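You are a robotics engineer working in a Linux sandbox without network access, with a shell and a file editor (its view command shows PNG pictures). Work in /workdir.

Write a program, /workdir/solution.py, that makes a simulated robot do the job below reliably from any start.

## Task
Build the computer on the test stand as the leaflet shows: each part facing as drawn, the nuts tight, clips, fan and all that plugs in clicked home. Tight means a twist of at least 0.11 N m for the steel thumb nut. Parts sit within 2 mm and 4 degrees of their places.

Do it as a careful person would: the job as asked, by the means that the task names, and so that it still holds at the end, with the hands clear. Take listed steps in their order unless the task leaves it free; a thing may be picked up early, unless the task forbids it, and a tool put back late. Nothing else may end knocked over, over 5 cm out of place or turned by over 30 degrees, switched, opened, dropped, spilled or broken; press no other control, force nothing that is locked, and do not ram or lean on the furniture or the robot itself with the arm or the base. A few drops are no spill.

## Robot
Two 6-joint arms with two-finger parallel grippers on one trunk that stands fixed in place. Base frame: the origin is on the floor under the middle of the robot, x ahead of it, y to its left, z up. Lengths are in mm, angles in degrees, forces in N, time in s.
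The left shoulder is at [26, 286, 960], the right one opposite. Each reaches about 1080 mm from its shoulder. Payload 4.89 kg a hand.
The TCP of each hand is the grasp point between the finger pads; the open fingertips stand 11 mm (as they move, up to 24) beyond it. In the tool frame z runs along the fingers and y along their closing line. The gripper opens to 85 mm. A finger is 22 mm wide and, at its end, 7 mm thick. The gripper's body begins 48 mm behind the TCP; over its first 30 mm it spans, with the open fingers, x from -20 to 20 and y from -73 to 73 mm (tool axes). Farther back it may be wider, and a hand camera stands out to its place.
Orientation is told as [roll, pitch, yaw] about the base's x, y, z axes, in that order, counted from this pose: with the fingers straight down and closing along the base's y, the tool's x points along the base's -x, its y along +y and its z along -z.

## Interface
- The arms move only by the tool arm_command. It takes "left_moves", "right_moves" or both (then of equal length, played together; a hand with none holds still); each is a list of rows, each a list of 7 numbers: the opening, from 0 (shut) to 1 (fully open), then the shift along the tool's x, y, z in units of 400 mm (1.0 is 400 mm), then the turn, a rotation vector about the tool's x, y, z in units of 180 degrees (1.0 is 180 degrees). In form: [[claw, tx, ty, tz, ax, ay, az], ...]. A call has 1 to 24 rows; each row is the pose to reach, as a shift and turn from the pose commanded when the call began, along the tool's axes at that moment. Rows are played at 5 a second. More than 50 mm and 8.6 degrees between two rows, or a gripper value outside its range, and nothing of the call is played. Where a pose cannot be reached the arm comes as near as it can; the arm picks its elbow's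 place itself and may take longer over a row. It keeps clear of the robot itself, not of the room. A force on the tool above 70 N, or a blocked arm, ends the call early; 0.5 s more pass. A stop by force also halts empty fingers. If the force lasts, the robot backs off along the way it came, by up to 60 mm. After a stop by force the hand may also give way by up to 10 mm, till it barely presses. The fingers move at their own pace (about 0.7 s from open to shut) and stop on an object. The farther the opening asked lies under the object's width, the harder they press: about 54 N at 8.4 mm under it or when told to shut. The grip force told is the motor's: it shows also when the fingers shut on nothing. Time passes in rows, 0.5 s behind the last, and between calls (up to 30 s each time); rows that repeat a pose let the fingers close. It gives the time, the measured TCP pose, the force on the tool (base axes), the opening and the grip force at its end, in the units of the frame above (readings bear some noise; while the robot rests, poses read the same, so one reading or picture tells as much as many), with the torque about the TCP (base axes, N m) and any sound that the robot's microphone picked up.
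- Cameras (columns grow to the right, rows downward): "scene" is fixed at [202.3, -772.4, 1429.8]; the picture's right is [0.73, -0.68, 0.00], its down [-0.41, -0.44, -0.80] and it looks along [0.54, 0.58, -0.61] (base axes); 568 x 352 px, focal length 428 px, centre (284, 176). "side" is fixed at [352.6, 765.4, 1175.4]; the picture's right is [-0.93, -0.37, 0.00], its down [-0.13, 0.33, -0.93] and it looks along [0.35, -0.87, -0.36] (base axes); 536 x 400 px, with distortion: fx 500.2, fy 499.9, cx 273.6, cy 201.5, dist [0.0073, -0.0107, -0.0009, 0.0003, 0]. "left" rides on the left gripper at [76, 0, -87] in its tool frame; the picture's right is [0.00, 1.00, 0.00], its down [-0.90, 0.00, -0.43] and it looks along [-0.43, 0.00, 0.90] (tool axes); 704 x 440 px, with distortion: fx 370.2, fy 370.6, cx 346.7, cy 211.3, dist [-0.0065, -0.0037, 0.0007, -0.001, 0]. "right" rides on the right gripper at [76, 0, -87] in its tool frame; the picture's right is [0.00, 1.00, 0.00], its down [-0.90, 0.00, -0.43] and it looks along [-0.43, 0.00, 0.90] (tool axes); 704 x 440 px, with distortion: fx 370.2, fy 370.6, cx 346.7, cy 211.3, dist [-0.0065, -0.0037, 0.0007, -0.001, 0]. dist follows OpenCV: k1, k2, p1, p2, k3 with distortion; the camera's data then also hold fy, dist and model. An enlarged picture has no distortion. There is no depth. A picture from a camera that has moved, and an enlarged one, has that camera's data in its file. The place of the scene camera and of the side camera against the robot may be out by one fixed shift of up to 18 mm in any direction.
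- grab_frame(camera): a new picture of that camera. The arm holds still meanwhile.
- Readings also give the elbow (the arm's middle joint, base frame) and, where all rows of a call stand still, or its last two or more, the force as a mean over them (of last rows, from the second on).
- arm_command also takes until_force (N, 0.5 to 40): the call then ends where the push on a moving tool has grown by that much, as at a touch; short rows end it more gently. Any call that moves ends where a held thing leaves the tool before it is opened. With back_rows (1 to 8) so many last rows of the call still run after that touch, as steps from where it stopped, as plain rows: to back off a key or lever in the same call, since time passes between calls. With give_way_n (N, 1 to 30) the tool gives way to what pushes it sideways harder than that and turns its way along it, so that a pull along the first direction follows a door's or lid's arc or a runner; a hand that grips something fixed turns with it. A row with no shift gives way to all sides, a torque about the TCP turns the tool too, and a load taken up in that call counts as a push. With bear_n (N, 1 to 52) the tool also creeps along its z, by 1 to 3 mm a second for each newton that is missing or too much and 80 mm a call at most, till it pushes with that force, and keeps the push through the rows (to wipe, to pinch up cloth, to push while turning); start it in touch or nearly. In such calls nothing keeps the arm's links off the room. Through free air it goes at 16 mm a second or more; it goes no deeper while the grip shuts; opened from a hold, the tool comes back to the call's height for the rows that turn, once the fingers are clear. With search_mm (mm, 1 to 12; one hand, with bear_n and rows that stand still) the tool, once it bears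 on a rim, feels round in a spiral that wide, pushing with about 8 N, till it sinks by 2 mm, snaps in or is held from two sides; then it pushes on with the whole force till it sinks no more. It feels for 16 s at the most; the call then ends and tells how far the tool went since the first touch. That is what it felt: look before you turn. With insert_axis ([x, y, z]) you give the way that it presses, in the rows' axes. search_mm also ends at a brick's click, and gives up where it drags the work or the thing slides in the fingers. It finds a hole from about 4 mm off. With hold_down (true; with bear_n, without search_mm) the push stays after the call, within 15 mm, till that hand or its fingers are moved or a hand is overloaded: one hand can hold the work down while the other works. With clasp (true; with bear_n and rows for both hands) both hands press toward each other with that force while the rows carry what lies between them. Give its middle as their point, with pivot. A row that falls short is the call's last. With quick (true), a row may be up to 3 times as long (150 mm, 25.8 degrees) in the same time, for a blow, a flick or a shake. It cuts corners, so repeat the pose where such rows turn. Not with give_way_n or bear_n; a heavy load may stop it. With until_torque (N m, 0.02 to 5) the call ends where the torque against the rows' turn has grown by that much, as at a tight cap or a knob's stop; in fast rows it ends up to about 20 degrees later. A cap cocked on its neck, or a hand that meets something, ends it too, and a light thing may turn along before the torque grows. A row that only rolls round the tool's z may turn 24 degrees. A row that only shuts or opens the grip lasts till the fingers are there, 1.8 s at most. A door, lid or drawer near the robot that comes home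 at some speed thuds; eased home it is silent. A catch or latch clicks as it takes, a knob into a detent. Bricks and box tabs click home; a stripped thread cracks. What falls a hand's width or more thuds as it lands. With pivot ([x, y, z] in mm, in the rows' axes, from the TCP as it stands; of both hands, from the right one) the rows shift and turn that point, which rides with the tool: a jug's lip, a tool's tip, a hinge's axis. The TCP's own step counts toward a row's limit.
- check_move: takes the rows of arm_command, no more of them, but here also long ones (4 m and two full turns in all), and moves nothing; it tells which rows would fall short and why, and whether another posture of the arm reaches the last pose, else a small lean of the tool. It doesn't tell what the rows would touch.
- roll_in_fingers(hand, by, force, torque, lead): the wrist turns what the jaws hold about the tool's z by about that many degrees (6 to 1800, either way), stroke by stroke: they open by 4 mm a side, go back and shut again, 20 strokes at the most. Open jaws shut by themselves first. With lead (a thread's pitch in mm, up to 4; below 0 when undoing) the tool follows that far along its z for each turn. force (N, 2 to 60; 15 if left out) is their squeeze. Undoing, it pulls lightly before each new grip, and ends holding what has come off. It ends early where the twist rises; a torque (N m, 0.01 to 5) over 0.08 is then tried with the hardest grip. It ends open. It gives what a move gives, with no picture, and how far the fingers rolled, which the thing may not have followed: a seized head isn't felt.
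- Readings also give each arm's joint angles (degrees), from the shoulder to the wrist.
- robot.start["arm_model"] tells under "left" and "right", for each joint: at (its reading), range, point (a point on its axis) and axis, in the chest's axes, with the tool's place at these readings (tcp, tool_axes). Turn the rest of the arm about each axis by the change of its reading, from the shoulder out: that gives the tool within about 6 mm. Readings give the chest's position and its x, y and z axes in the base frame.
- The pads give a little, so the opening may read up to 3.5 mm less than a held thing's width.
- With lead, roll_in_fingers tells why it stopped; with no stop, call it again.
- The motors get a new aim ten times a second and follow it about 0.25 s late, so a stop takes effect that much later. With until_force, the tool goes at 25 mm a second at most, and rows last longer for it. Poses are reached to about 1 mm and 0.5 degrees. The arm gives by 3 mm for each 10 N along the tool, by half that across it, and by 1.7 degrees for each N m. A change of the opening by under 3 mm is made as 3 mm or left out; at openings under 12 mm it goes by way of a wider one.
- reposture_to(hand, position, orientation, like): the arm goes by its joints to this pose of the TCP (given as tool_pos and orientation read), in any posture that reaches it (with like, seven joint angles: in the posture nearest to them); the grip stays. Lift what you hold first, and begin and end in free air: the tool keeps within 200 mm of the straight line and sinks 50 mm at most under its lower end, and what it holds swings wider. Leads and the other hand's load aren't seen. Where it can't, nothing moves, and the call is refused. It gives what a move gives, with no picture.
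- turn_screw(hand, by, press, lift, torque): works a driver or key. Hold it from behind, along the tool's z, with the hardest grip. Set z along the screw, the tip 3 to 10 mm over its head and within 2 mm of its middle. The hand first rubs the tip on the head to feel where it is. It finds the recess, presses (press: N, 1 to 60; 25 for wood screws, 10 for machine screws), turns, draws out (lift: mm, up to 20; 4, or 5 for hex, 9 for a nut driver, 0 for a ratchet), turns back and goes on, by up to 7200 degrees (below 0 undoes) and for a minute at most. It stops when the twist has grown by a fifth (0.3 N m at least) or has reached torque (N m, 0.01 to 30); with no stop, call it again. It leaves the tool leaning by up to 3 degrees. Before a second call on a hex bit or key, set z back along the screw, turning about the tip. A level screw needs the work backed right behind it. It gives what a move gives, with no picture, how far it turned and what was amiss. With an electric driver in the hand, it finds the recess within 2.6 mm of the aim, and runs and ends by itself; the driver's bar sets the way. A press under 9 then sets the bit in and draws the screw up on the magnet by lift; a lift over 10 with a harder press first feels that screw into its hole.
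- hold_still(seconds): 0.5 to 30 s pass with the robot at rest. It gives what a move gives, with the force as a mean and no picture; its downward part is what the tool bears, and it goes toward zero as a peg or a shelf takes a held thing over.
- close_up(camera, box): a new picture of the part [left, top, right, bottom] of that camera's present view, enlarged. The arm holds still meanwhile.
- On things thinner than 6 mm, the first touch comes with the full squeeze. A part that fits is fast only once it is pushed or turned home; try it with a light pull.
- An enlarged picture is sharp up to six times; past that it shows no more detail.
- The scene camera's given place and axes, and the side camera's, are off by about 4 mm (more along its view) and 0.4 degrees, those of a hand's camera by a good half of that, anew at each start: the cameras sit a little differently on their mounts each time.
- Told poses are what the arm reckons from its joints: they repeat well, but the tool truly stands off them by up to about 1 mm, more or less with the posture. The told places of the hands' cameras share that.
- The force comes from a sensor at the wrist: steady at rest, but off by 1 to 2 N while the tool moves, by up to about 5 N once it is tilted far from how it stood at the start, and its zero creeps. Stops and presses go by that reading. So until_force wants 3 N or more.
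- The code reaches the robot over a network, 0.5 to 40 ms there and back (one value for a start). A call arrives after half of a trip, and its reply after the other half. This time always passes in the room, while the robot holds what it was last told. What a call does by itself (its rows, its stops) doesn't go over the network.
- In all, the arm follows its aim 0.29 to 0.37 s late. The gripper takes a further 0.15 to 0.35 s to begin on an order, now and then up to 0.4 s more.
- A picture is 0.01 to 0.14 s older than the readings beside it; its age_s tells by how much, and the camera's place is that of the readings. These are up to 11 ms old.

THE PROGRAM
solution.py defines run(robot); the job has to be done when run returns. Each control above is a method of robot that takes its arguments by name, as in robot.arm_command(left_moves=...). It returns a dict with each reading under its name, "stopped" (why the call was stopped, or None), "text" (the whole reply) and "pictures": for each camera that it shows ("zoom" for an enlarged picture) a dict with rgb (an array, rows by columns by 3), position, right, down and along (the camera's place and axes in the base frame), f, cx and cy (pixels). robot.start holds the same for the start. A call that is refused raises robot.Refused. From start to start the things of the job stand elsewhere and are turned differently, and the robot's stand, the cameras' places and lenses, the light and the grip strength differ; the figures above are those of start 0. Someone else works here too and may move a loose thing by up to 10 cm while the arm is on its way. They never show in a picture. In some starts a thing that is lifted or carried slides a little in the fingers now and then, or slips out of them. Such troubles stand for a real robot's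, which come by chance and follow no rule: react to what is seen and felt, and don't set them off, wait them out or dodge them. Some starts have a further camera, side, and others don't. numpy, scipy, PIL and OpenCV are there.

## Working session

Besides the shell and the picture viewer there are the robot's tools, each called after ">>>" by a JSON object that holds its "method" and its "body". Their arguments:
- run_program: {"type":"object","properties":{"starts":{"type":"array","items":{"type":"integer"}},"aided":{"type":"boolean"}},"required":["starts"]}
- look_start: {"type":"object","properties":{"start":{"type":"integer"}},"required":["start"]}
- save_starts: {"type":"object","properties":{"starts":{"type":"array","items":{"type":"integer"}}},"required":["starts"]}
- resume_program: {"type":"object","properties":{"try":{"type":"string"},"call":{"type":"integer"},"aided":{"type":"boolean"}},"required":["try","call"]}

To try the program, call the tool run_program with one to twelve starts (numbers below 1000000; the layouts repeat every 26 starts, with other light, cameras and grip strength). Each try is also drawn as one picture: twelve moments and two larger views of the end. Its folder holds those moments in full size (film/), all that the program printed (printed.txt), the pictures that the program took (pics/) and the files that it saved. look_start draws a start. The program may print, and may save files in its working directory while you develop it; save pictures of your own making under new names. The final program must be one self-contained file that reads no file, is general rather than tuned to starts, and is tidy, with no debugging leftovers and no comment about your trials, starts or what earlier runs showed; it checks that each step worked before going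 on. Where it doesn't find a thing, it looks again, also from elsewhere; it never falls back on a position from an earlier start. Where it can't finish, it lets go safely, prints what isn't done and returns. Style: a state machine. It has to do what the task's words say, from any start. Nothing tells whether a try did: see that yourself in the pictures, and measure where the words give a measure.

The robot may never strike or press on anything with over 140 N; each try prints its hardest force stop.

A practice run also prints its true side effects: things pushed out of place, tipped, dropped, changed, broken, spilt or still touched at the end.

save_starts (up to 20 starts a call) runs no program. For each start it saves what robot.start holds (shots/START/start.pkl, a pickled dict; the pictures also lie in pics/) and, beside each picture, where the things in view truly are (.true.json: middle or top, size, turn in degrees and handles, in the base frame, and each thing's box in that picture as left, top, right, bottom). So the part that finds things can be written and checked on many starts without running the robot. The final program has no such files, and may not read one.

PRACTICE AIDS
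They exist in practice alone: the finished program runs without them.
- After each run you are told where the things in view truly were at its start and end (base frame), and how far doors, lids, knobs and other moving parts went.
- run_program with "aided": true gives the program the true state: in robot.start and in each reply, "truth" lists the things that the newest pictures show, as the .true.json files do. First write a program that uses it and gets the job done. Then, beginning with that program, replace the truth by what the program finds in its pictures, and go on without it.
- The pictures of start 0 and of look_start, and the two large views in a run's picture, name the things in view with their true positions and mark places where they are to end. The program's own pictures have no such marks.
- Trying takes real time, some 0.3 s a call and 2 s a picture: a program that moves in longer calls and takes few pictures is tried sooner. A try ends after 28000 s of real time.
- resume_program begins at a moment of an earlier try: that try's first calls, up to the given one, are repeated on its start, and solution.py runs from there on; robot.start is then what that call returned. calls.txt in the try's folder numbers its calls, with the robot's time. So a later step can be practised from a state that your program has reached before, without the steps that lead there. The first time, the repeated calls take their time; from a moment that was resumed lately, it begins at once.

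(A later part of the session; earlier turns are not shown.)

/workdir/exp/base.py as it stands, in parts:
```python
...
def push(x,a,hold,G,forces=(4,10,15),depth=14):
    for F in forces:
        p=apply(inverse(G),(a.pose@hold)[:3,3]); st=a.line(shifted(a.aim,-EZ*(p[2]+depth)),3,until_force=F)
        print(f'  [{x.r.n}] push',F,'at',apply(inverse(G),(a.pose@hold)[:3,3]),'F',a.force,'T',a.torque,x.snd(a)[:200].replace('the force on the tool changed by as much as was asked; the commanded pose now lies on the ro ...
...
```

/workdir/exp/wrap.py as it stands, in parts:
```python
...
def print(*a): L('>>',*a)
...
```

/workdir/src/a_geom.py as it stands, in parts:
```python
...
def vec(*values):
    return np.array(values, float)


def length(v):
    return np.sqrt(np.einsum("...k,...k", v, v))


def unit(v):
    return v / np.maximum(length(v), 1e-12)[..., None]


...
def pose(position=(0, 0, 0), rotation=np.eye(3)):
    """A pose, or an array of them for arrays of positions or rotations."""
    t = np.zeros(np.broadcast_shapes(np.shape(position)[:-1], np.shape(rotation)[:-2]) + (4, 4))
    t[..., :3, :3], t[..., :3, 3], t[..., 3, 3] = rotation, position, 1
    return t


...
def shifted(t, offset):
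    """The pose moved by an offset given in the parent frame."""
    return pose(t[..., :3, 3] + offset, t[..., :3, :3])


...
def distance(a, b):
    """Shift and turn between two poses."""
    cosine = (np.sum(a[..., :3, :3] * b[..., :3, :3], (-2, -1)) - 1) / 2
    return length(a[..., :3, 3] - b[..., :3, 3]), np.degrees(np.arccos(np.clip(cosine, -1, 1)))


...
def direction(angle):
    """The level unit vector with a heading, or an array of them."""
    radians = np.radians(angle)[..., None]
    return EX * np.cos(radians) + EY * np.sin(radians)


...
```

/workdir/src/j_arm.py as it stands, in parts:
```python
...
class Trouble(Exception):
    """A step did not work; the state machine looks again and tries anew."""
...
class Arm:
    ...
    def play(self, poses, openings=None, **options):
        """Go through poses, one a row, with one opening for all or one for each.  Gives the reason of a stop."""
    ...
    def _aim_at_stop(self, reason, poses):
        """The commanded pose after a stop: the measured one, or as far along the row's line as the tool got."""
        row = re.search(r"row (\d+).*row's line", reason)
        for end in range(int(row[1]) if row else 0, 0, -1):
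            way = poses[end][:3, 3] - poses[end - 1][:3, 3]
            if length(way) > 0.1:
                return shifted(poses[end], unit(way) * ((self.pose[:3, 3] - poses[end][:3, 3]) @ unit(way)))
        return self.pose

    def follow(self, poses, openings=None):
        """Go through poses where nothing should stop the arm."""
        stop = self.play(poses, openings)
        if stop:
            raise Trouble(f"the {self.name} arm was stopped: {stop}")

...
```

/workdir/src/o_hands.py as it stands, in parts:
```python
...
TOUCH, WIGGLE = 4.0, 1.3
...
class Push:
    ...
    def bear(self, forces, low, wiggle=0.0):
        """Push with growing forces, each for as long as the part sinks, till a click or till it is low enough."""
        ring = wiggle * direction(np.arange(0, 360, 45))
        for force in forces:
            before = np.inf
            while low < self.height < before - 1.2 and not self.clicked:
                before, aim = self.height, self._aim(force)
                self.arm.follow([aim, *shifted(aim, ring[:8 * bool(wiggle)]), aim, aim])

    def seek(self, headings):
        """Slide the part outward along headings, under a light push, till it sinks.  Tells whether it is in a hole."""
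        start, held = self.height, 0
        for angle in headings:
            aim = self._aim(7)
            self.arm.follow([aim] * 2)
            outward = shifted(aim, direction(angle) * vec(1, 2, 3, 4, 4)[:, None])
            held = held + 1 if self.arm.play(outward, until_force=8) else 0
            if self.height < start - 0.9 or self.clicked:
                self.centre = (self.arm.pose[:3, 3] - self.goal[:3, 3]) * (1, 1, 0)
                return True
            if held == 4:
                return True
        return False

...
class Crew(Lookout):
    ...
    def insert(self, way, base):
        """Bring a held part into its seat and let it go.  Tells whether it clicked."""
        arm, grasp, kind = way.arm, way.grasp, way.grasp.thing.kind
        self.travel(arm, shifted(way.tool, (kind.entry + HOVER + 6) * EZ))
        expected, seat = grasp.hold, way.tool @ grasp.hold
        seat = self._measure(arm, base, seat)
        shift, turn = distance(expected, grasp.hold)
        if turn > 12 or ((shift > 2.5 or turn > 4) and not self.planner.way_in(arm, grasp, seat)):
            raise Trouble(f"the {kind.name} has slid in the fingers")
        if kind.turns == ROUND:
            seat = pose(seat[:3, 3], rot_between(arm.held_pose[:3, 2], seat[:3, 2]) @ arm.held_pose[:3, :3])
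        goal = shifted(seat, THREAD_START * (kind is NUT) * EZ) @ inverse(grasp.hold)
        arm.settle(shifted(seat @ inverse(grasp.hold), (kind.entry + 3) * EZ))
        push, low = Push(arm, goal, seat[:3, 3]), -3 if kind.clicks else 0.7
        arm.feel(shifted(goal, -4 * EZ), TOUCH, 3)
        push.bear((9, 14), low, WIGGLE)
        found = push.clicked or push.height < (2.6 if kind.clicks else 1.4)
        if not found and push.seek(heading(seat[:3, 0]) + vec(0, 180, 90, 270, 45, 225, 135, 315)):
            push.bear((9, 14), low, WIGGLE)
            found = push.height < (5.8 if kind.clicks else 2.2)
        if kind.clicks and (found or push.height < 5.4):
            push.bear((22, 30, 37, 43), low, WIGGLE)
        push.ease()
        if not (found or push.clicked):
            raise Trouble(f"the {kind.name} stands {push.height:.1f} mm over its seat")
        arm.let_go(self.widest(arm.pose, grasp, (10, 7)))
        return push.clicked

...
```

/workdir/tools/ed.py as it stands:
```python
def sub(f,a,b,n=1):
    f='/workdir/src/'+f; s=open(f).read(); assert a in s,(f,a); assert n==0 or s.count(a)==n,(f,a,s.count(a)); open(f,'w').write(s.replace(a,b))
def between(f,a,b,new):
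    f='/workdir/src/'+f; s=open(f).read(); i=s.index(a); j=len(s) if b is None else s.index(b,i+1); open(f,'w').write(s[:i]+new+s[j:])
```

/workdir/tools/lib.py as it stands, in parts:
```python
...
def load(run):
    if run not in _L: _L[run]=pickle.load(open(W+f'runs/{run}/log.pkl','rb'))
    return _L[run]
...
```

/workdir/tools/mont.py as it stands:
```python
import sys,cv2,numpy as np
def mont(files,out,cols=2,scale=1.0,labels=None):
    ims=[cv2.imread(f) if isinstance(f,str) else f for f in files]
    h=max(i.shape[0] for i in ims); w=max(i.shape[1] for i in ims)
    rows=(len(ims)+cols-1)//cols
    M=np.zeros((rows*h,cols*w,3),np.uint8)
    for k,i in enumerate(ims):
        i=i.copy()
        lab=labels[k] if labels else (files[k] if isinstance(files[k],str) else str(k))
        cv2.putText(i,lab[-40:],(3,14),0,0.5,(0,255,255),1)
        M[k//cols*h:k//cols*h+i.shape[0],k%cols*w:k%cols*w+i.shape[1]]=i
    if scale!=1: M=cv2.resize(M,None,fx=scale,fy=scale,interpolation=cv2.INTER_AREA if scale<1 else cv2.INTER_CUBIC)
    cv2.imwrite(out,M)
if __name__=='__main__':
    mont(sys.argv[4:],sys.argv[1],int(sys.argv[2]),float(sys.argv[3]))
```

```bash
cd /workdir; grep -E ">>|INSERT|PRESS|PASS|PUT_|snap|Error|NO VIEW|seat err|held|seek|  at |feel|STOP|way_" runs/035_start0/log.txt | sed 's/ in part.*//' | cut -c1-120 | head -150
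```

```text
[813] INSERT memory module step 11 t=0 cpu=0 r3/t0/w6
[820]   held 2 1.33 change in tool [-0.1 -0.7 -0.7] [ 1.4  0.4 -0. ]
[823]   feel {'until_force': 4.0} True [-0.  -0.  17.2] F [-0.3  0.1 -0.8]
[824]      at [ 0.1 -0.2 11.7] [-0.2  0.2  0.4] F [0.4 1.3 4. ] 
[825]      at [ 0.3 -0.  11. ] [-0.2  0.4  0.3] F [1.  1.3 6.1] 
[826]      at [ 0.2 -0.3  6.1] [0.  0.7 0.3] F [0.1 1.1 4.9] 
[827]      at [-0.  -0.2  4.9] [-0.1  0.4  0.3] F [-1.5  0.7 10.4] 
[828]      at [ 0.1 -0.5  4.6] [-0.1  0.7  0.4] F [-2.7  0.2 14.2] 
[830]      seek [ 0.1 -1.2  4.3] [0.6 0.7 0.5] F [ 1.3 -0.1  0.5] STOPPED
[832]      seek [ 0.2 -0.5  4.2] [-0.2  0.7  0.5] F [ 0.  -8.9  0.4] 
[834]      seek [ 0.2 -0.8  4.2] [0.3 0.7 0.5] F [ 0.8 -0.9  0.8] STOPPED
[836]      seek [-0.  -0.8  4.5] [0.3 0.4 0.5] F [ 0.8 -0.8  1.3] STOPPED
[838]      seek [ 0.1 -1.   4.7] [0.6 0.5 0.5] F [ 0.3 -0.1 -1.3] STOPPED
[840]      seek [-0.  -0.4  5.1] [0.1 0.4 0.5] F [ 1.7 -0.7 -0.1] STOPPED
[840]   seek True
[841]      at [-0.1 -0.4  5.1] [0.1 0.3 0.5] F [ 4.2 -1.4  1.6] 
[842]      at [-0.1 -0.5  5.1] [0.3 0.3 0.5] F [ 2.3 -2.   4.5] 
[843]      at [-0.1 -0.3  4.8] [0.1 0.2 0.5] F [-0.2 -0.6 13.9] 
[844]      at [ 0.2 -0.5  4.1] [-0.1  0.9  0.5] F [ 1.1 -2.6 21.5] 
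[845]      at [ 0.1 -1.   3.7] [0.3 1.  0.6] F [ 0.8 -1.9 27.7] 
[846]      at [-0.1 -1.1  3.4] [0.1 0.9 0.7] F [-2.3 -2.1 35.2] 
[850]   seat error [0.3 4.8 2.3]
[854]   seat error [0.4 4.8 2.4]
[854] PRESS memory module step 11 t=2101 cpu=2 
[854]   way_to_press r3/t0 0.0s
[859]   feel {'until_force': 4.0} True [ 0.3 -0.3 11. ] F [0.2 0.3 0.3]
[860]      at [ 0.  -0.3  5.6] [ 0.2 -0.8  0.1] F [-0.5 -0.7 14.5] 
[861]      at [ 0.7 -0.4  4.3] [-0.3 -0.6  0.1] F [-2.6 -1.3 24.6] 
[862]      at [ 0.7 -0.9  4.2] [-0.3 -0.6  0. ] F [-2.5 -2.6 26.5] 
[863]      at [ 0.5 -1.3  4.2] [-0.1 -0.7  0. ] F [-3.1 -2.3 36.6] 
[864]      at [ 0.5 -2.   3.9] [-0.4 -0.7  0. ] F [-4.1 -4.  44.6] 
[865] STOP stopped in row 3 (right hand): the force on the tool passed its limit at 84 N (the readings are from after th
[865] TXT heard: snap
[865]      at [ 2.2 -2.2  0.3] [-0.5 -0.6  0.1] F [0.8 0.1 2.6] STOPPED
[865] >> press: the right arm was stopped: stopped in row 3 (right hand): the force on the tool passed its limit at 84 N
[866]      at [ 2.2 -2.2  0.3] [-0.5 -0.6  0. ] F [ 0.6 -0.3 -1.3] 
[867]      at [ 1.6 -2.2 38.4] [-0.5 -0.6  0. ] F [ 0.7 -0.2 -1.5] 
[868]      at [-15.2  19.7  90.4] [ -6.2  -7.5 -29.8] F [ 1.1 -0.4 -1.1] 
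[870]      at [  0.8 -23.9  91.6] [ 9.7 -4.5 58.9] F [ 0.3  0.4 -1.4] 
[871]   seat error [ 0.2 -0.5  1.9]
[871] PRESS memory module step 11 t=2128 cpu=2 
[871]   way_to_press r3/t0 0.0s
[872]      at [-1.4  0.6 13.4] [-0.3  0.1 -0.2] F [ 0.7 -0.5 -0.6] 
[874]      at [-1.  -0.1 10.5] [-0.3  0.1 -0.2] F [ 1.  -0.3 -0.8] 
[875]      at [ 0.5 -0.2 10.8] [ 0.4  0.1 -0.2] F [ 0.9  0.  -0.6] 
[876]      at [-0.8 -0.2 10.7] [-0.3  0.1  0.3] F [ 1.   0.  -0.9] 
[877]      seek [-0.8  0.2  0.3] [-0.3  0.1  0.3] F [ 0.6 -0.1 -0.3] STOPPED
[878]      at [-0.6  0.1  0.4] [-0.3 -0.2  0.3] F [-2.   0.4 14.7] 
[879]      at [-0.6  0.1  0.3] [-0.5  0.   0.3] F [-3.  -1.8 27. ] 
[880]      at [-0.6 -0.1  0.2] [-0.4 -0.2  0.3] F [-4.  -1.  37.2] 
[881]      at [-0.4 -0.3 -0. ] [-0.5 -0.2  0.3] F [-6.5 -1.5 46. ] 
[882]      at [-0.3 -0.2 -0.1] [-0.8  0.   0.3] F [-6.5 -3.  54.9] 
[888]   seat error [ 0.2 -0.5  2.8]
[888] >> memory module fitted
[892]   way_to_seat r11/t0/w6
[897]   feel {'until_force': 6} False [-0.2  0.   0. ] F [ 0.8  0.1 -1. ]
[899] INSERT memory module step 12 t=2174 cpu=4 r4/t0/w6
[906]   held 2 1.44 change in tool [-0.7 -0.6  0.5] [ 1.2 -0.6 -0. ]
[909]   feel {'until_force': 4.0} True [ 0.5 -0.7 16. ] F [ 1.9 -0.7 -1.1]
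[910]      at [ 0.1 -0.4 11. ] [ 0.1 -0.1  0.2] F [ 3.5 -0.3  5.6] 
[911]      at [-0.   0.1  5.9] [ 0.1 -0.3  0.2] F [1.  0.8 2.6] 
[912]      at [0.2 0.  4.7] [0.1 0.  0.1] F [-0.8  0.9 10.6] 
[913]      at [0.2 0.  4.5] [-0.   0.   0.1] F [ 0.3 -0.2 12.7] 
[915]      seek [ 0.4 -0.9  4.3] [0.6 0.  0.1] F [1.2 6.4 3.9] 
[917]      seek [0.3 0.3 4.4] [-0.7  0.1  0.1] F [ 0.2 -6.6  4.6] 
[919]      seek [ 0.4 -0.2  4.4] [-0.1  0.3  0.1] F [ 0.4 -0.7  0.7] STOPPED
[921]      seek [ 0.3 -0.2  4.7] [-0.1  0.1  0.1] F [-0.5 -0.5 -0.8] STOPPED
[923]      seek [ 0.3 -0.6  4.7] [0.3 0.2 0.1] F [ 0.2 -0.1  0.3] STOPPED
[925]      seek [-0.1  0.2  5.2] [-0.2 -0.3  0.2] F [ 8.1 -4.7 -1.5] 
[927]      seek [0.2 0.9 5.6] [-0.2  0.2  0.2] F [ 0.2 -1.  -0.4] STOPPED
[929]      seek [-0.3 -0.3  6.1] [ 0.3 -0.5 -0.1] F [ 1.3 -0.5 -1.3] STOPPED
[929]   seek False
[930] >> insert: the memory module stands 7.7 mm over its seat
[931] INSERT memory module step 12 t=2230 cpu=5 r3/t1/w6
[938]   held 2 1.42 change in tool [-0.1  0.  -0.5] [-0.1 -0.6  0. ]
[941]   feel {'until_force': 4.0} True [-0.2  0.1 15.6] F [ 0.5 -0.7 -2.6]
[942]      at [-0.2  0.1 11.1] [ 0.   0.  -0.1] F [-2.2 -0.6  6.1] 
[943]      at [-0.1  0.4  6.3] [ 0.2 -0.1 -0.1] F [1.7 1.1 4.1] 
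[944]      at [-0.1  0.2  5.5] [ 0.2 -0.1 -0.1] F [-0.5  0.5 11. ] 
[946]      seek [-0.2 -0.8  5.3] [ 0.8 -0.1 -0. ] F [ 1.9 -0.4  0.1] STOPPED
[948]      seek [0.1 0.5 5.5] [ 0.   0.  -0.1] F [-0.2 -7.6  0. ] 
[950]      seek [-0.1 -0.1  5.5] [ 0.8  0.  -0.1] F [ 1.1 -0.4  0.8] STOPPED
[952]      seek [-0.4 -0.1  6. ] [ 0.7 -0.3 -0.1] F [ 0.4 -0.7 -0.8] STOPPED
[954]      seek [-0.3 -0.4  6. ] [ 1.  -0.2 -0. ] F [ 0.6 -0.2  0. ] STOPPED
[956]      seek [-0.6  0.1  6.2] [ 0.8 -0.4 -0. ] F [ 0.2 -0.4 -0.7] STOPPED
[956]   seek True
[957]      at [-0.5 -0.   6.1] [ 0.8 -0.4 -0. ] F [0.4 0.2 1.9] 
[958]      at [-0.2 -0.1  5.7] [ 0.8 -0.1 -0.1] F [0.  0.5 6.2] 
[959]      at [-0.3 -0.3  5. ] [ 0.9 -0.2 -0. ] F [ 1.2  1.6 14.5] 
[960]      at [-0.2 -0.4  4.7] [ 0.8  0.  -0. ] F [-0.1  0.  22.2] 
[961]      at [-0.2 -0.7  4.4] [ 0.8 -0.3 -0. ] F [-2.7 -0.5 30.7] 
[962]      at [ 0.1 -0.6  3.6] [ 0.4 -0.1 -0.2] F [-2.1 -2.9 33.5] 
[966]   seat error [0.3 7.  1.3]
[970]   seat error [0.4 3.8 1.4]
[970] PRESS memory module step 12 t=2302 cpu=6 
[970]   way_to_press r3/t0 0.0s
[974]   feel {'until_force': 4.0} True [-0.  -0.1  9.9] F [ 0.8 -0.3 -0.8]
[975]      at [-0.  -0.4  4.6] [-0.2  0.   0.1] F [-0.8  0.3 15.1] 
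[976]      at [ 0.1 -0.8  4.2] [-0.3  0.2  0.1] F [-2.3 -1.6 27.5] 
[977]      at [ 0.2 -1.6  4.4] [-0.4  0.1  0.1] F [-3.2 -3.2 38.4] 
[978] STOP stopped in row 3 (right hand): the force on the tool passed its limit at 83 N (the readings are from after th
[978] TXT heard: snap
[978]      at [ 0.6 -2.   0.4] [-0.4  0.   0.1] F [0.7 0.4 2.8] STOPPED
[978] >> press: the right arm was stopped: stopped in row 3 (right hand): the force on the tool passed its limit at 83 N
[979]      at [ 0.5 -2.   0.4] [-0.4  0.1  0. ] F [ 0.6 -0.3 -0.4] 
[980]      at [ 1.  -1.6 38.8] [-0.4  0.1  0. ] F [ 0.7 -0.2 -1.5] 
[981]      at [-13.   21.8  90.1] [ -7.3  -6.9 -29.9] F [ 0.7 -0.5 -1.1] 
[983]      at [ -1.2 -23.6  92.3] [ 9.6 -4.8 59.4] F [ 0.8 -0.4 -0.9] 
[984]   seat error [ 0.5 -0.5  2.4]
[984] PRESS memory module step 12 t=2325 cpu=6 
[984]   way_to_press r3/t0 0.0s
[985]      at [-0.9  0.2 14.3] [-0.1  0.1  0.1] F [ 0.7 -0.9 -0.9] 
[987]      at [-1.1  0.  11.5] [-0.1  0.1  0.1] F [ 0.1 -0.4 -0.9] 
[988]      at [ 0.2  0.1 10.5] [-0.1 -0.6 -0.4] F [ 0.8 -0.9 -0.6] 
[989]      at [ 0.3  0.1 10.5] [-0.1  0.1  0.1] F [ 0.4 -0.2 -0.6] 
[990]      seek [0.8 0.1 0.3] [-0.1  0.1  0.1] F [ 0.9 -0.1 -0.3] STOPPED
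[991]      at [ 0.8 -0.1  0.2] [-0.1 -0.   0.1] F [-0.5  0.3 14.2] 
[992]      at [ 0.9 -0.2  0.1] [-0.3  0.1  0.1] F [-2.5 -1.  26.6] 
[993]      at [ 0.5 -0.5 -0.1] [-0.4  0.1  0.1] F [-3.  -0.6 36.8] 
[994]      at [ 0.4 -0.6 -0.1] [-0.5 -0.1  0.1] F [-3.  -1.6 45.3] 
[995]      at [ 0.6 -0.5 -0.2] [-0.8  0.2  0.1] F [-6.4 -2.4 54.3] 
[1001]   seat error [ 0.6 -0.5  3.5]
[1001] PRESS memory module step 12 t=2350 cpu=7 
[1001]   way_to_press r3/t0 0.0s
[1005]   feel {'until_force': 4.0} True [-0.2 -0.2  5.5] F [ 0.4 -0.2  0.6]
[1006]      at [-0.2 -0.2  0.4] [0.  0.  0.1] F [-1.4  0.7 15.4] 
[1007]      at [-0.2 -0.3  0.3] [-0.2  0.1  0.1] F [-2.3 -1.2 26. ] 
[1008]      at [-0.2 -0.5  0.1] [-0.3  0.   0.1] F [-3.4 -0.3 38. ] 
[1009]      at [-0.2 -0.7  0. ] [-0.3  0.   0.1] F [-6.  -0.7 47.1] 
[1010]      at [-0.2 -1.  -0.2] [-0.5  0.1  0.1] F [-4.2 -0.7 54.5] 
[1016]   seat error [ 0.6 -0.4  4.5]
[1016] >> check: the memory module is not in its seat
[1020]   way_to_seat r11/t5/w6
[1025]   feel {'until_force': 6} False [-0.6  0.3 -0. ] F [ 0.3 -0.1 -0.8]
[1027] INSERT memory module step 12 t=2394 cpu=8 r4/t0/w6
[1034]   held 2 1.41 change in tool [-0.5 -0.9  0.8] [ 1.6 -0.1 -0. ]
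[1036]   feel {'until_force': 4.0} True [-0.1  0.6 15.4] F [ 1.3  0.2 -2.3]
[1037]      at [-0.1  0.5 11.2] [ 0.1 -0.3  0.2] F [-0.5  0.1  5.7] 
[1038]      at [-0.1  0.5  5.2] [ 0.2 -0.4  0.2] F [1.9 2.4 1.5] 
[1039]      at [-0.   0.2  5. ] [ 0.2 -0.3  0.1] F [-0.2  1.6 11. ] 
[1041]      seek [-0.1 -1.2  4.9] [ 0.7 -0.2  0.2] F [3.1 6.9 3.9] 
[1043]      seek [-0.   0.2  5. ] [-0.7  0.   0.1] F [-0.5 -6.6  5.6] 
[1045]      seek [-0.  -0.3  4.9] [0.1 0.  0.1] F [0.1 0.4 2.2] STOPPED
[1047]      seek [-0.1 -0.2  4.7] [ 0.1 -0.1  0.1] F [ 1.6  0.6 -0.8] STOPPED
[1049]      seek [-0.  -0.3  4.9] [0.1 0.1 0.2] F [-0.2  0.4 -1.9] STOPPED
[1051]      seek [-0.1  0.1  5. ] [-0.3  0.   0.2] F [ 1.3 -0.1 -1.3] STOPPED
[1051]   seek True
[1052]      at [-0.1 -0.   5. ] [-0.2  0.   0.2] F [0.6 0.3 1.6] 
[1053]      at [-0.1 -0.   4.9] [-0.2  0.   0.2] F [-0.2 -0.1  6.3] 
[1054]      at [-0.1 -0.   4.5] [-0.2  0.1  0.2] F [ 0.3 -0.3 14.2] 
```

```bash
cd /workdir; tools/lg 035_start0 1055 1300 400 | grep -E ">>|INSERT|PRESS|PASS|PUT_|snap|Error|NO VIEW|seat err|held|seek|  at |STOP|way_|line |Trace" | sed 's/ in part.*//' | cut -c1-120 | head -150; tail -12 runs/035_start0/log.txt | cut -c1-200
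```

```text
[1055]      at [-0.1 -0.1  4.2] [-0.2  0.   0.2] F [-2.3 -0.9 22.1] 
[1056]      at [ 0.3 -0.1  3.9] [-0.2 -0.1  0.2] F [-4.  -1.3 29.1] 
[1057]      at [ 0.2 -0.2  3.5] [-0.3 -0.2  0.3] F [-3.2 -0.2 34.6] 
[1061]   seat error [0.1 6.7 0.8]
[1065]   seat error [0.8 4.4 1.6]
[1065] PRESS memory module step 12 t=2464 cpu=9 
[1065]   way_to_press r3/t0 0.0s
[1070]      at [ 0.2 -0.6  5.1] [-0.2 -0.  -0.1] F [-1.7 -0.3 15.2] 
[1071]      at [-0.1 -0.9  4.8] [-0.3 -0.2 -0.1] F [-2.3 -1.5 24.9] 
[1072]      at [-0.1 -1.   4.7] [-0.5 -0.2 -0.1] F [-4.  -3.3 38. ] 
[1073] STOP stopped in row 3 (right hand): the force on the tool passed its limit at 70 N (the readings are from after t
[1073] TXT heard: snap
[1073]      at [ 0.9 -1.7  0. ] [-0.3  0.1 -0.1] F [0.  0.4 2.4] STOPPED
[1073] >> press: the right arm was stopped: stopped in row 3 (right hand): the force on the tool passed its limit at 70 
[1074]      at [ 0.9 -1.8  0.1] [-0.3  0.1 -0.1] F [ 0.  -0.6 -1.2] 
[1075]      at [ 0.9 -1.9 39. ] [-0.3  0.1 -0.1] F [ 0.5 -0.4 -1.7] 
[1076]      at [-14.   21.4  90. ] [ -7.1  -7.4 -30. ] F [ 0.9 -0.7 -1.5] 
[1078]      at [ -0.9 -22.9  91.6] [ 9.3 -4.7 59.3] F [ 0.4 -0.1 -1.2] 
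[1079]   seat error [ 0.4 -0.5  1.9]
[1079] PRESS memory module step 12 t=2486 cpu=10 
[1079]   way_to_press r3/t0 0.0s
[1080]      at [-1.5 -0.1 13.5] [-0.1  0.2  0.1] F [ 0.6 -0.9 -1. ] 
[1082]      at [-0.1 -0.3 11.6] [-0.1  0.2  0.1] F [ 0.6 -0.8 -1.4] 
[1083]      at [ 0.  -0.2 10.5] [-0.1  0.2  0.1] F [ 0.4 -0.5 -0.9] 
[1084]      seek [-0.3  0.7  0.2] [-0.1  0.2  0.1] F [ 0.1 -0.5  0.4] STOPPED
[1085]      at [-0.3  0.7  0.4] [-0.1 -0.   0.1] F [-1.3  0.2 14.9] 
[1086]      at [-0.3  0.6  0.3] [-0.2 -0.2  0.1] F [-2.8 -1.2 27. ] 
[1087]      at [-0.3  0.4  0.2] [-0.4 -0.1  0.1] F [-3.4 -0.3 37.4] 
[1088]      at [-0.3  0.3  0.1] [-0.4 -0.2  0.1] F [-6.1 -0.9 46. ] 
[1089]      at [-0.2  0.4  0. ] [-0.8 -0.   0.1] F [-6.4 -1.6 54.8] 
[1095]   seat error [ 0.5 -0.6  3. ]
[1095] >> memory module fitted
[1099]   way_to_seat r24/t46/w52
[1105] INSERT power module step 13 t=2534 cpu=12 r7/t50/w52
[1113]   held 2 0.55 change in tool [-1.1  0.3  2.4] [-0.5 -0.9 -0.1]
[1116]      at [-0.2  0.   1.3] [ 0.5 -0.3  0.1] F [-0.5  0.7  7.7] 
[1117]      at [-0.1  0.   1.1] [ 0.7 -0.3  0.1] F [-1.2  0.6 14. ] 
[1118] TXT heard: snap
[1118]      at [-0.5  0.1  0.2] [0.6 0.  0.2] F [-4.3  0.3 19.9] 
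[1122]   seat error [ 0.5 -0.1  1.6]
[1122] >> power module fitted
[1127]   way_to_seat r21/t16/w44
[1134]   way_over l10/t54/w72
[1134] PASS_OVER network card step 14 t=2605 cpu=15 
[1141]   held 2 0.43 change in tool [-0.5 -0.4  0.2] [-0.4 -0.2  0.2]
[1146] INSERT network card step 14 t=2634 cpu=15 l3/t10/w72
[1154]   held 2 0.48 change in tool [ 0.6 -0.  -0.1] [0.1 0.4 0.4]
[1157]      at [-0.3 -0.4  1.8] [ 0.  -0.3  0.2] F [0.7 0.4 9.2] 
[1158]      at [ 0.  -0.3  1.8] [ 0.  -0.1  0.2] F [-1.4  0.9 15.1] 
[1159]      at [ 0.  -0.3  1.7] [ 0.  -0.1  0.1] F [-1.3  0.3 21.9] 
[1160]      at [ 0.  -0.3  1.6] [ 0.  -0.2  0.1] F [-3.1  1.3 30.1] 
[1161]      at [ 0.  -0.3  1.5] [ 0.  -0.1 -0. ] F [-4.8  2.4 36.6] 
[1162] TXT heard: snap
[1162]      at [-0.5 -0.3  0.5] [0.1 0.1 0. ] F [-6.9  3.8 42.5] 
[1166]   seat error [ 0.2 -0.1  0.4]
[1166] >> network card fitted
[1172]   way_to_seat r17/t1/w57
[1179]   way_over l10/t42/w6
[1179] PASS_OVER graphics card step 15 t=2711 cpu=18 
[1185]   held 2 0.65 change in tool [-0.3 -0.2  0.7] [ 0.6 -0.5  0.1]
[1190] INSERT graphics card step 15 t=2736 cpu=19 l3/t10/w6
[1196]   held 2 0.30 change in tool [ 0.2 -0.2 -0.7] [ 0.2 -0.1  0.1]
[1199]      at [ 0.5 -0.2  2.1] [-0.1 -0.1 -0.1] F [-1.4  2.9  8.8] 
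[1200]      at [ 0.6 -0.3  2.1] [-0.  -0.1 -0.2] F [-1.3  2.3 13.7] 
[1201]      at [ 0.6 -0.3  2. ] [ 0.1 -0.1 -0.2] F [-1.6  3.  21.1] 
[1202]      at [ 0.6 -0.5  2. ] [ 0.5 -0.1 -0.2] F [-3.8  4.9 29. ] 
[1203] TXT heard: snap
[1203]      at [ 0.3 -0.4  0.7] [ 1.3 -0.2 -0.1] F [-5.4  4.8 34.6] 
[1207]   seat error [0.2 1.2 0.2]
[1207] >> graphics card fitted
[1213]   way_to_seat l18/t6/w40
[1221]   way_over r10/t51/w72
[1221] PASS_OVER diagnostic card step 16 t=2815 cpu=21 
[1225]   held 2 0.58 change in tool [-0.1 -0.4 -0.7] [ 0.3 -1.1 -0.1]
[1230] INSERT diagnostic card step 16 t=2835 cpu=22 r3/t10/w72
[1237]   held 2 0.51 change in tool [ 1.3 -0.2  0.2] [0.4 0.8 0.2]
[1240]      at [ 0.8 -0.2  1.1] [ 0.  -0.  -0.1] F [-1.1 -0.8  8.7] 
[1241]      at [ 0.8 -0.1  1. ] [ 0.  -0.  -0.1] F [-2.9 -1.6 14.1] 
[1242] TXT heard: snap
[1242]      at [ 0.4 -0.4  0. ] [ 0.   0.1 -0.1] F [-5.4 -2.7 19.8] 
[1246]   seat error [ 0.2 -0.1  0.1]
[1246] >> diagnostic card fitted
[1253]   way_to_seat NONE 0.5s
[1253]   way_aside NONE 0.1s
[1253] >> locate: no hand gets at the beeper
[1259]   way_to_seat NONE 0.2s
[1259]   way_aside NONE 0.1s
[1259] >> locate: no hand gets at the beeper
[1265]   way_to_seat NONE 0.2s
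[1265]   way_aside NONE 0.1s
[1265] >> locate: no hand gets at the beeper
[1271]   way_to_seat NONE 0.2s
[1271]   way_aside NONE 0.1s
[1271] >> locate: no hand gets at the beeper
[1277]   way_to_seat NONE 0.2s
[1277]   way_aside NONE 0.1s
[1277] >> locate: no hand gets at the beeper
[1283]   way_to_seat NONE 0.2s
[1283]   way_aside NONE 0.1s
[1283] >> locate: no hand gets at the beeper
[1289]   way_to_seat NONE 0.2s
[1289]   way_aside NONE 0.1s
[1289] >> locate: no hand gets at the beeper
[1289] >> not done: beeper, coin cell
[1284] TXT stops so far: 3, the hardest at 84 N
[1285] TXT stops so far: 3, the hardest at 84 N
[1287] TXT stops so far: 3, the hardest at 84 N
[1288] TXT stops so far: 3, the hardest at 84 N
[1289]   relocate beeper True 0.61 [-152.3  105.7    7. ][-98.5 -65.9 -85.5] moved [ 0.1 -0.  -0.1] err 
[1289]   way_to_seat NONE 0.2s
[1289]   way_aside NONE 0.1s
[1289] >> locate: no hand gets at the beeper
[1289] FINISH  step 17 t=2974 cpu=27 
[1289] >> not done: beeper, coin cell
[1290] TXT stops so far: 3, the hardest at 84 N
[1291] TXT stops so far: 3, the hardest at 84 N
```

```bash
cd /workdir; python tools/mont.py v/a.png 1 1 $(ls runs/035_start0/o/*loc_beeper* | head -1) $(ls runs/035_start0/o/*held_graphics* | tail -1)  $(ls runs/035_start0/o/*held_power* | tail -1); python - <<'E'
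import json,glob
f=sorted(glob.glob('/workdir/shots/0/pics/*.true.json'))[0]; d=json.load(open(f)); print(str(d)[:600])
E
```

```text
{'time_s': 0.0, 'things': [{'name': 'mainboard', 'centre': [836.0, 263.0, 766.0], 'size': [226.0, 186.0, 30.0], 'yaw': 94.0, 'tilt': 5, 'foot_top_z': [740.0, 792.0], 'box': [342, 263, 542, 402]}, {'name': 'processor', 'centre': [699.0, 20.0, 756.0], 'size': [38.0, 38.0, 6.0], 'yaw': 1.0, 'tilt': 0, 'foot_top_z': [753.0, 758.0], 'box': [203, 225, 244, 257]}, {'name': 'finned cooler', 'centre': [685.0, -168.0, 758.0], 'size': [108.0, 58.0, 36.0], 'yaw': 89.0, 'tilt': 0, 'foot_top_z': [740.0, 776.0], 'box': [-15, 200, 102, 266]}, {'name': 'steel thumb nut', 'centre': [649.0, 299.0, 745.0], 'size'
```

View /workdir/v/a.png

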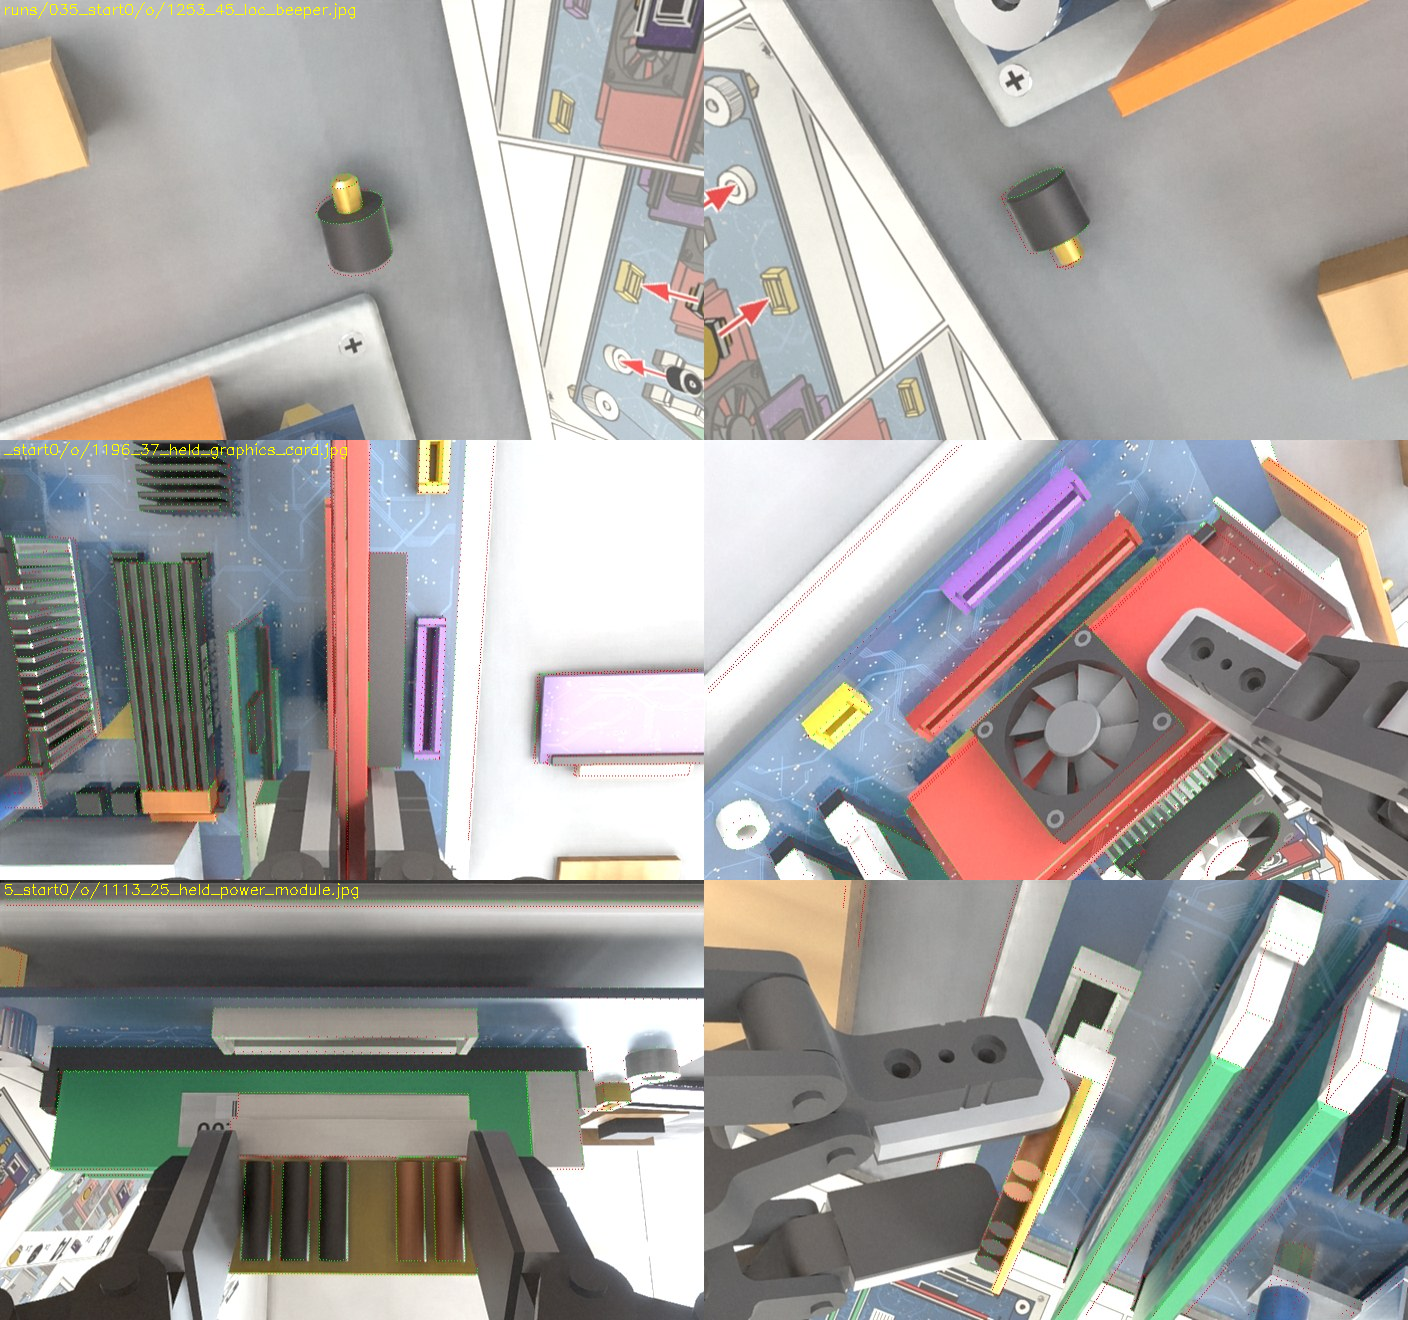

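```bash
cd /workdir; python - <<'E'
import sys; sys.path.insert(0,'tools')
from ed import *
sub('j_arm.py','''                return shifted(poses[end], unit(way) * ((self.pose[:3, 3] - poses[end][:3, 3]) @ unit(way)))
''','''                aim = shifted(poses[end], unit(way) * ((self.pose[:3, 3] - poses[end][:3, 3]) @ unit(way)))
                return aim if max(distance(aim, self.pose)) < 1 else self.pose
''')
sub('o_hands.py','''                self.arm.follow([aim, *shifted(aim, ring[:8 * bool(wiggle)]), aim, aim])
''','''                if self.arm.play([aim, *shifted(aim, ring[:8 * bool(wiggle)]), aim, aim]) and not self.clicked:
                    raise Trouble("the push was stopped")
''')
sub('o_hands.py','''            outward = shifted(aim, direction(angle) * vec(1, 2, 3, 4, 4)[:, None])
            held = held + 1 if self.arm.play(outward, until_force=8) else 0
            if self.height < start - 0.9 or self.clicked:
                self.centre = (self.arm.pose[:3, 3] - self.goal[:3, 3]) * (1, 1, 0)
                return True
''','''            self.arm.play(shifted(aim, direction(angle) * vec(1, 2, 3, 4, 4)[:, None]), until_force=8)
            place = (self.arm.pose[:3, 3] - self.goal[:3, 3]) * (1, 1, 0)
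            if self.height < start - 0.9 or self.clicked:
                self.centre = place
                return True
            held += length(place - self.centre) < 1.6
''')
sub('o_hands.py','push.bear((22, 30, 37, 43), low, WIGGLE)','push.bear((22, 30, 37, 43, 48), max(push.height - 5, low))')
E
ls tools exp; sed -n 1,60p tools/plan*.py 2>/dev/null | cut -c1-220 | head -70
```

```text
exp:
base.py
dev.py
e1.py
e2.py
e3.py
e4.py
e5.py
e6.py
e7.py
e8.py
survey.py
wrap.py
x_dimm.py

tools:
base0.py
build.py
ck.py
ed.py
gather.py
groups.py
lg
lib.py
mont.py
ortho.py
pfit.py
pfit_cache.pkl
pic.py
show.py
sum.sh
sv.py
t_cal.py
t_cal2.py
t_dbg.py
t_det.py
t_g.py
t_kin.py
t_leaf.py
t_leaf2.py
t_nut.py
t_nut2.py
t_ortho.py
t_pad.py
t_plan.py
t_stand.py
```

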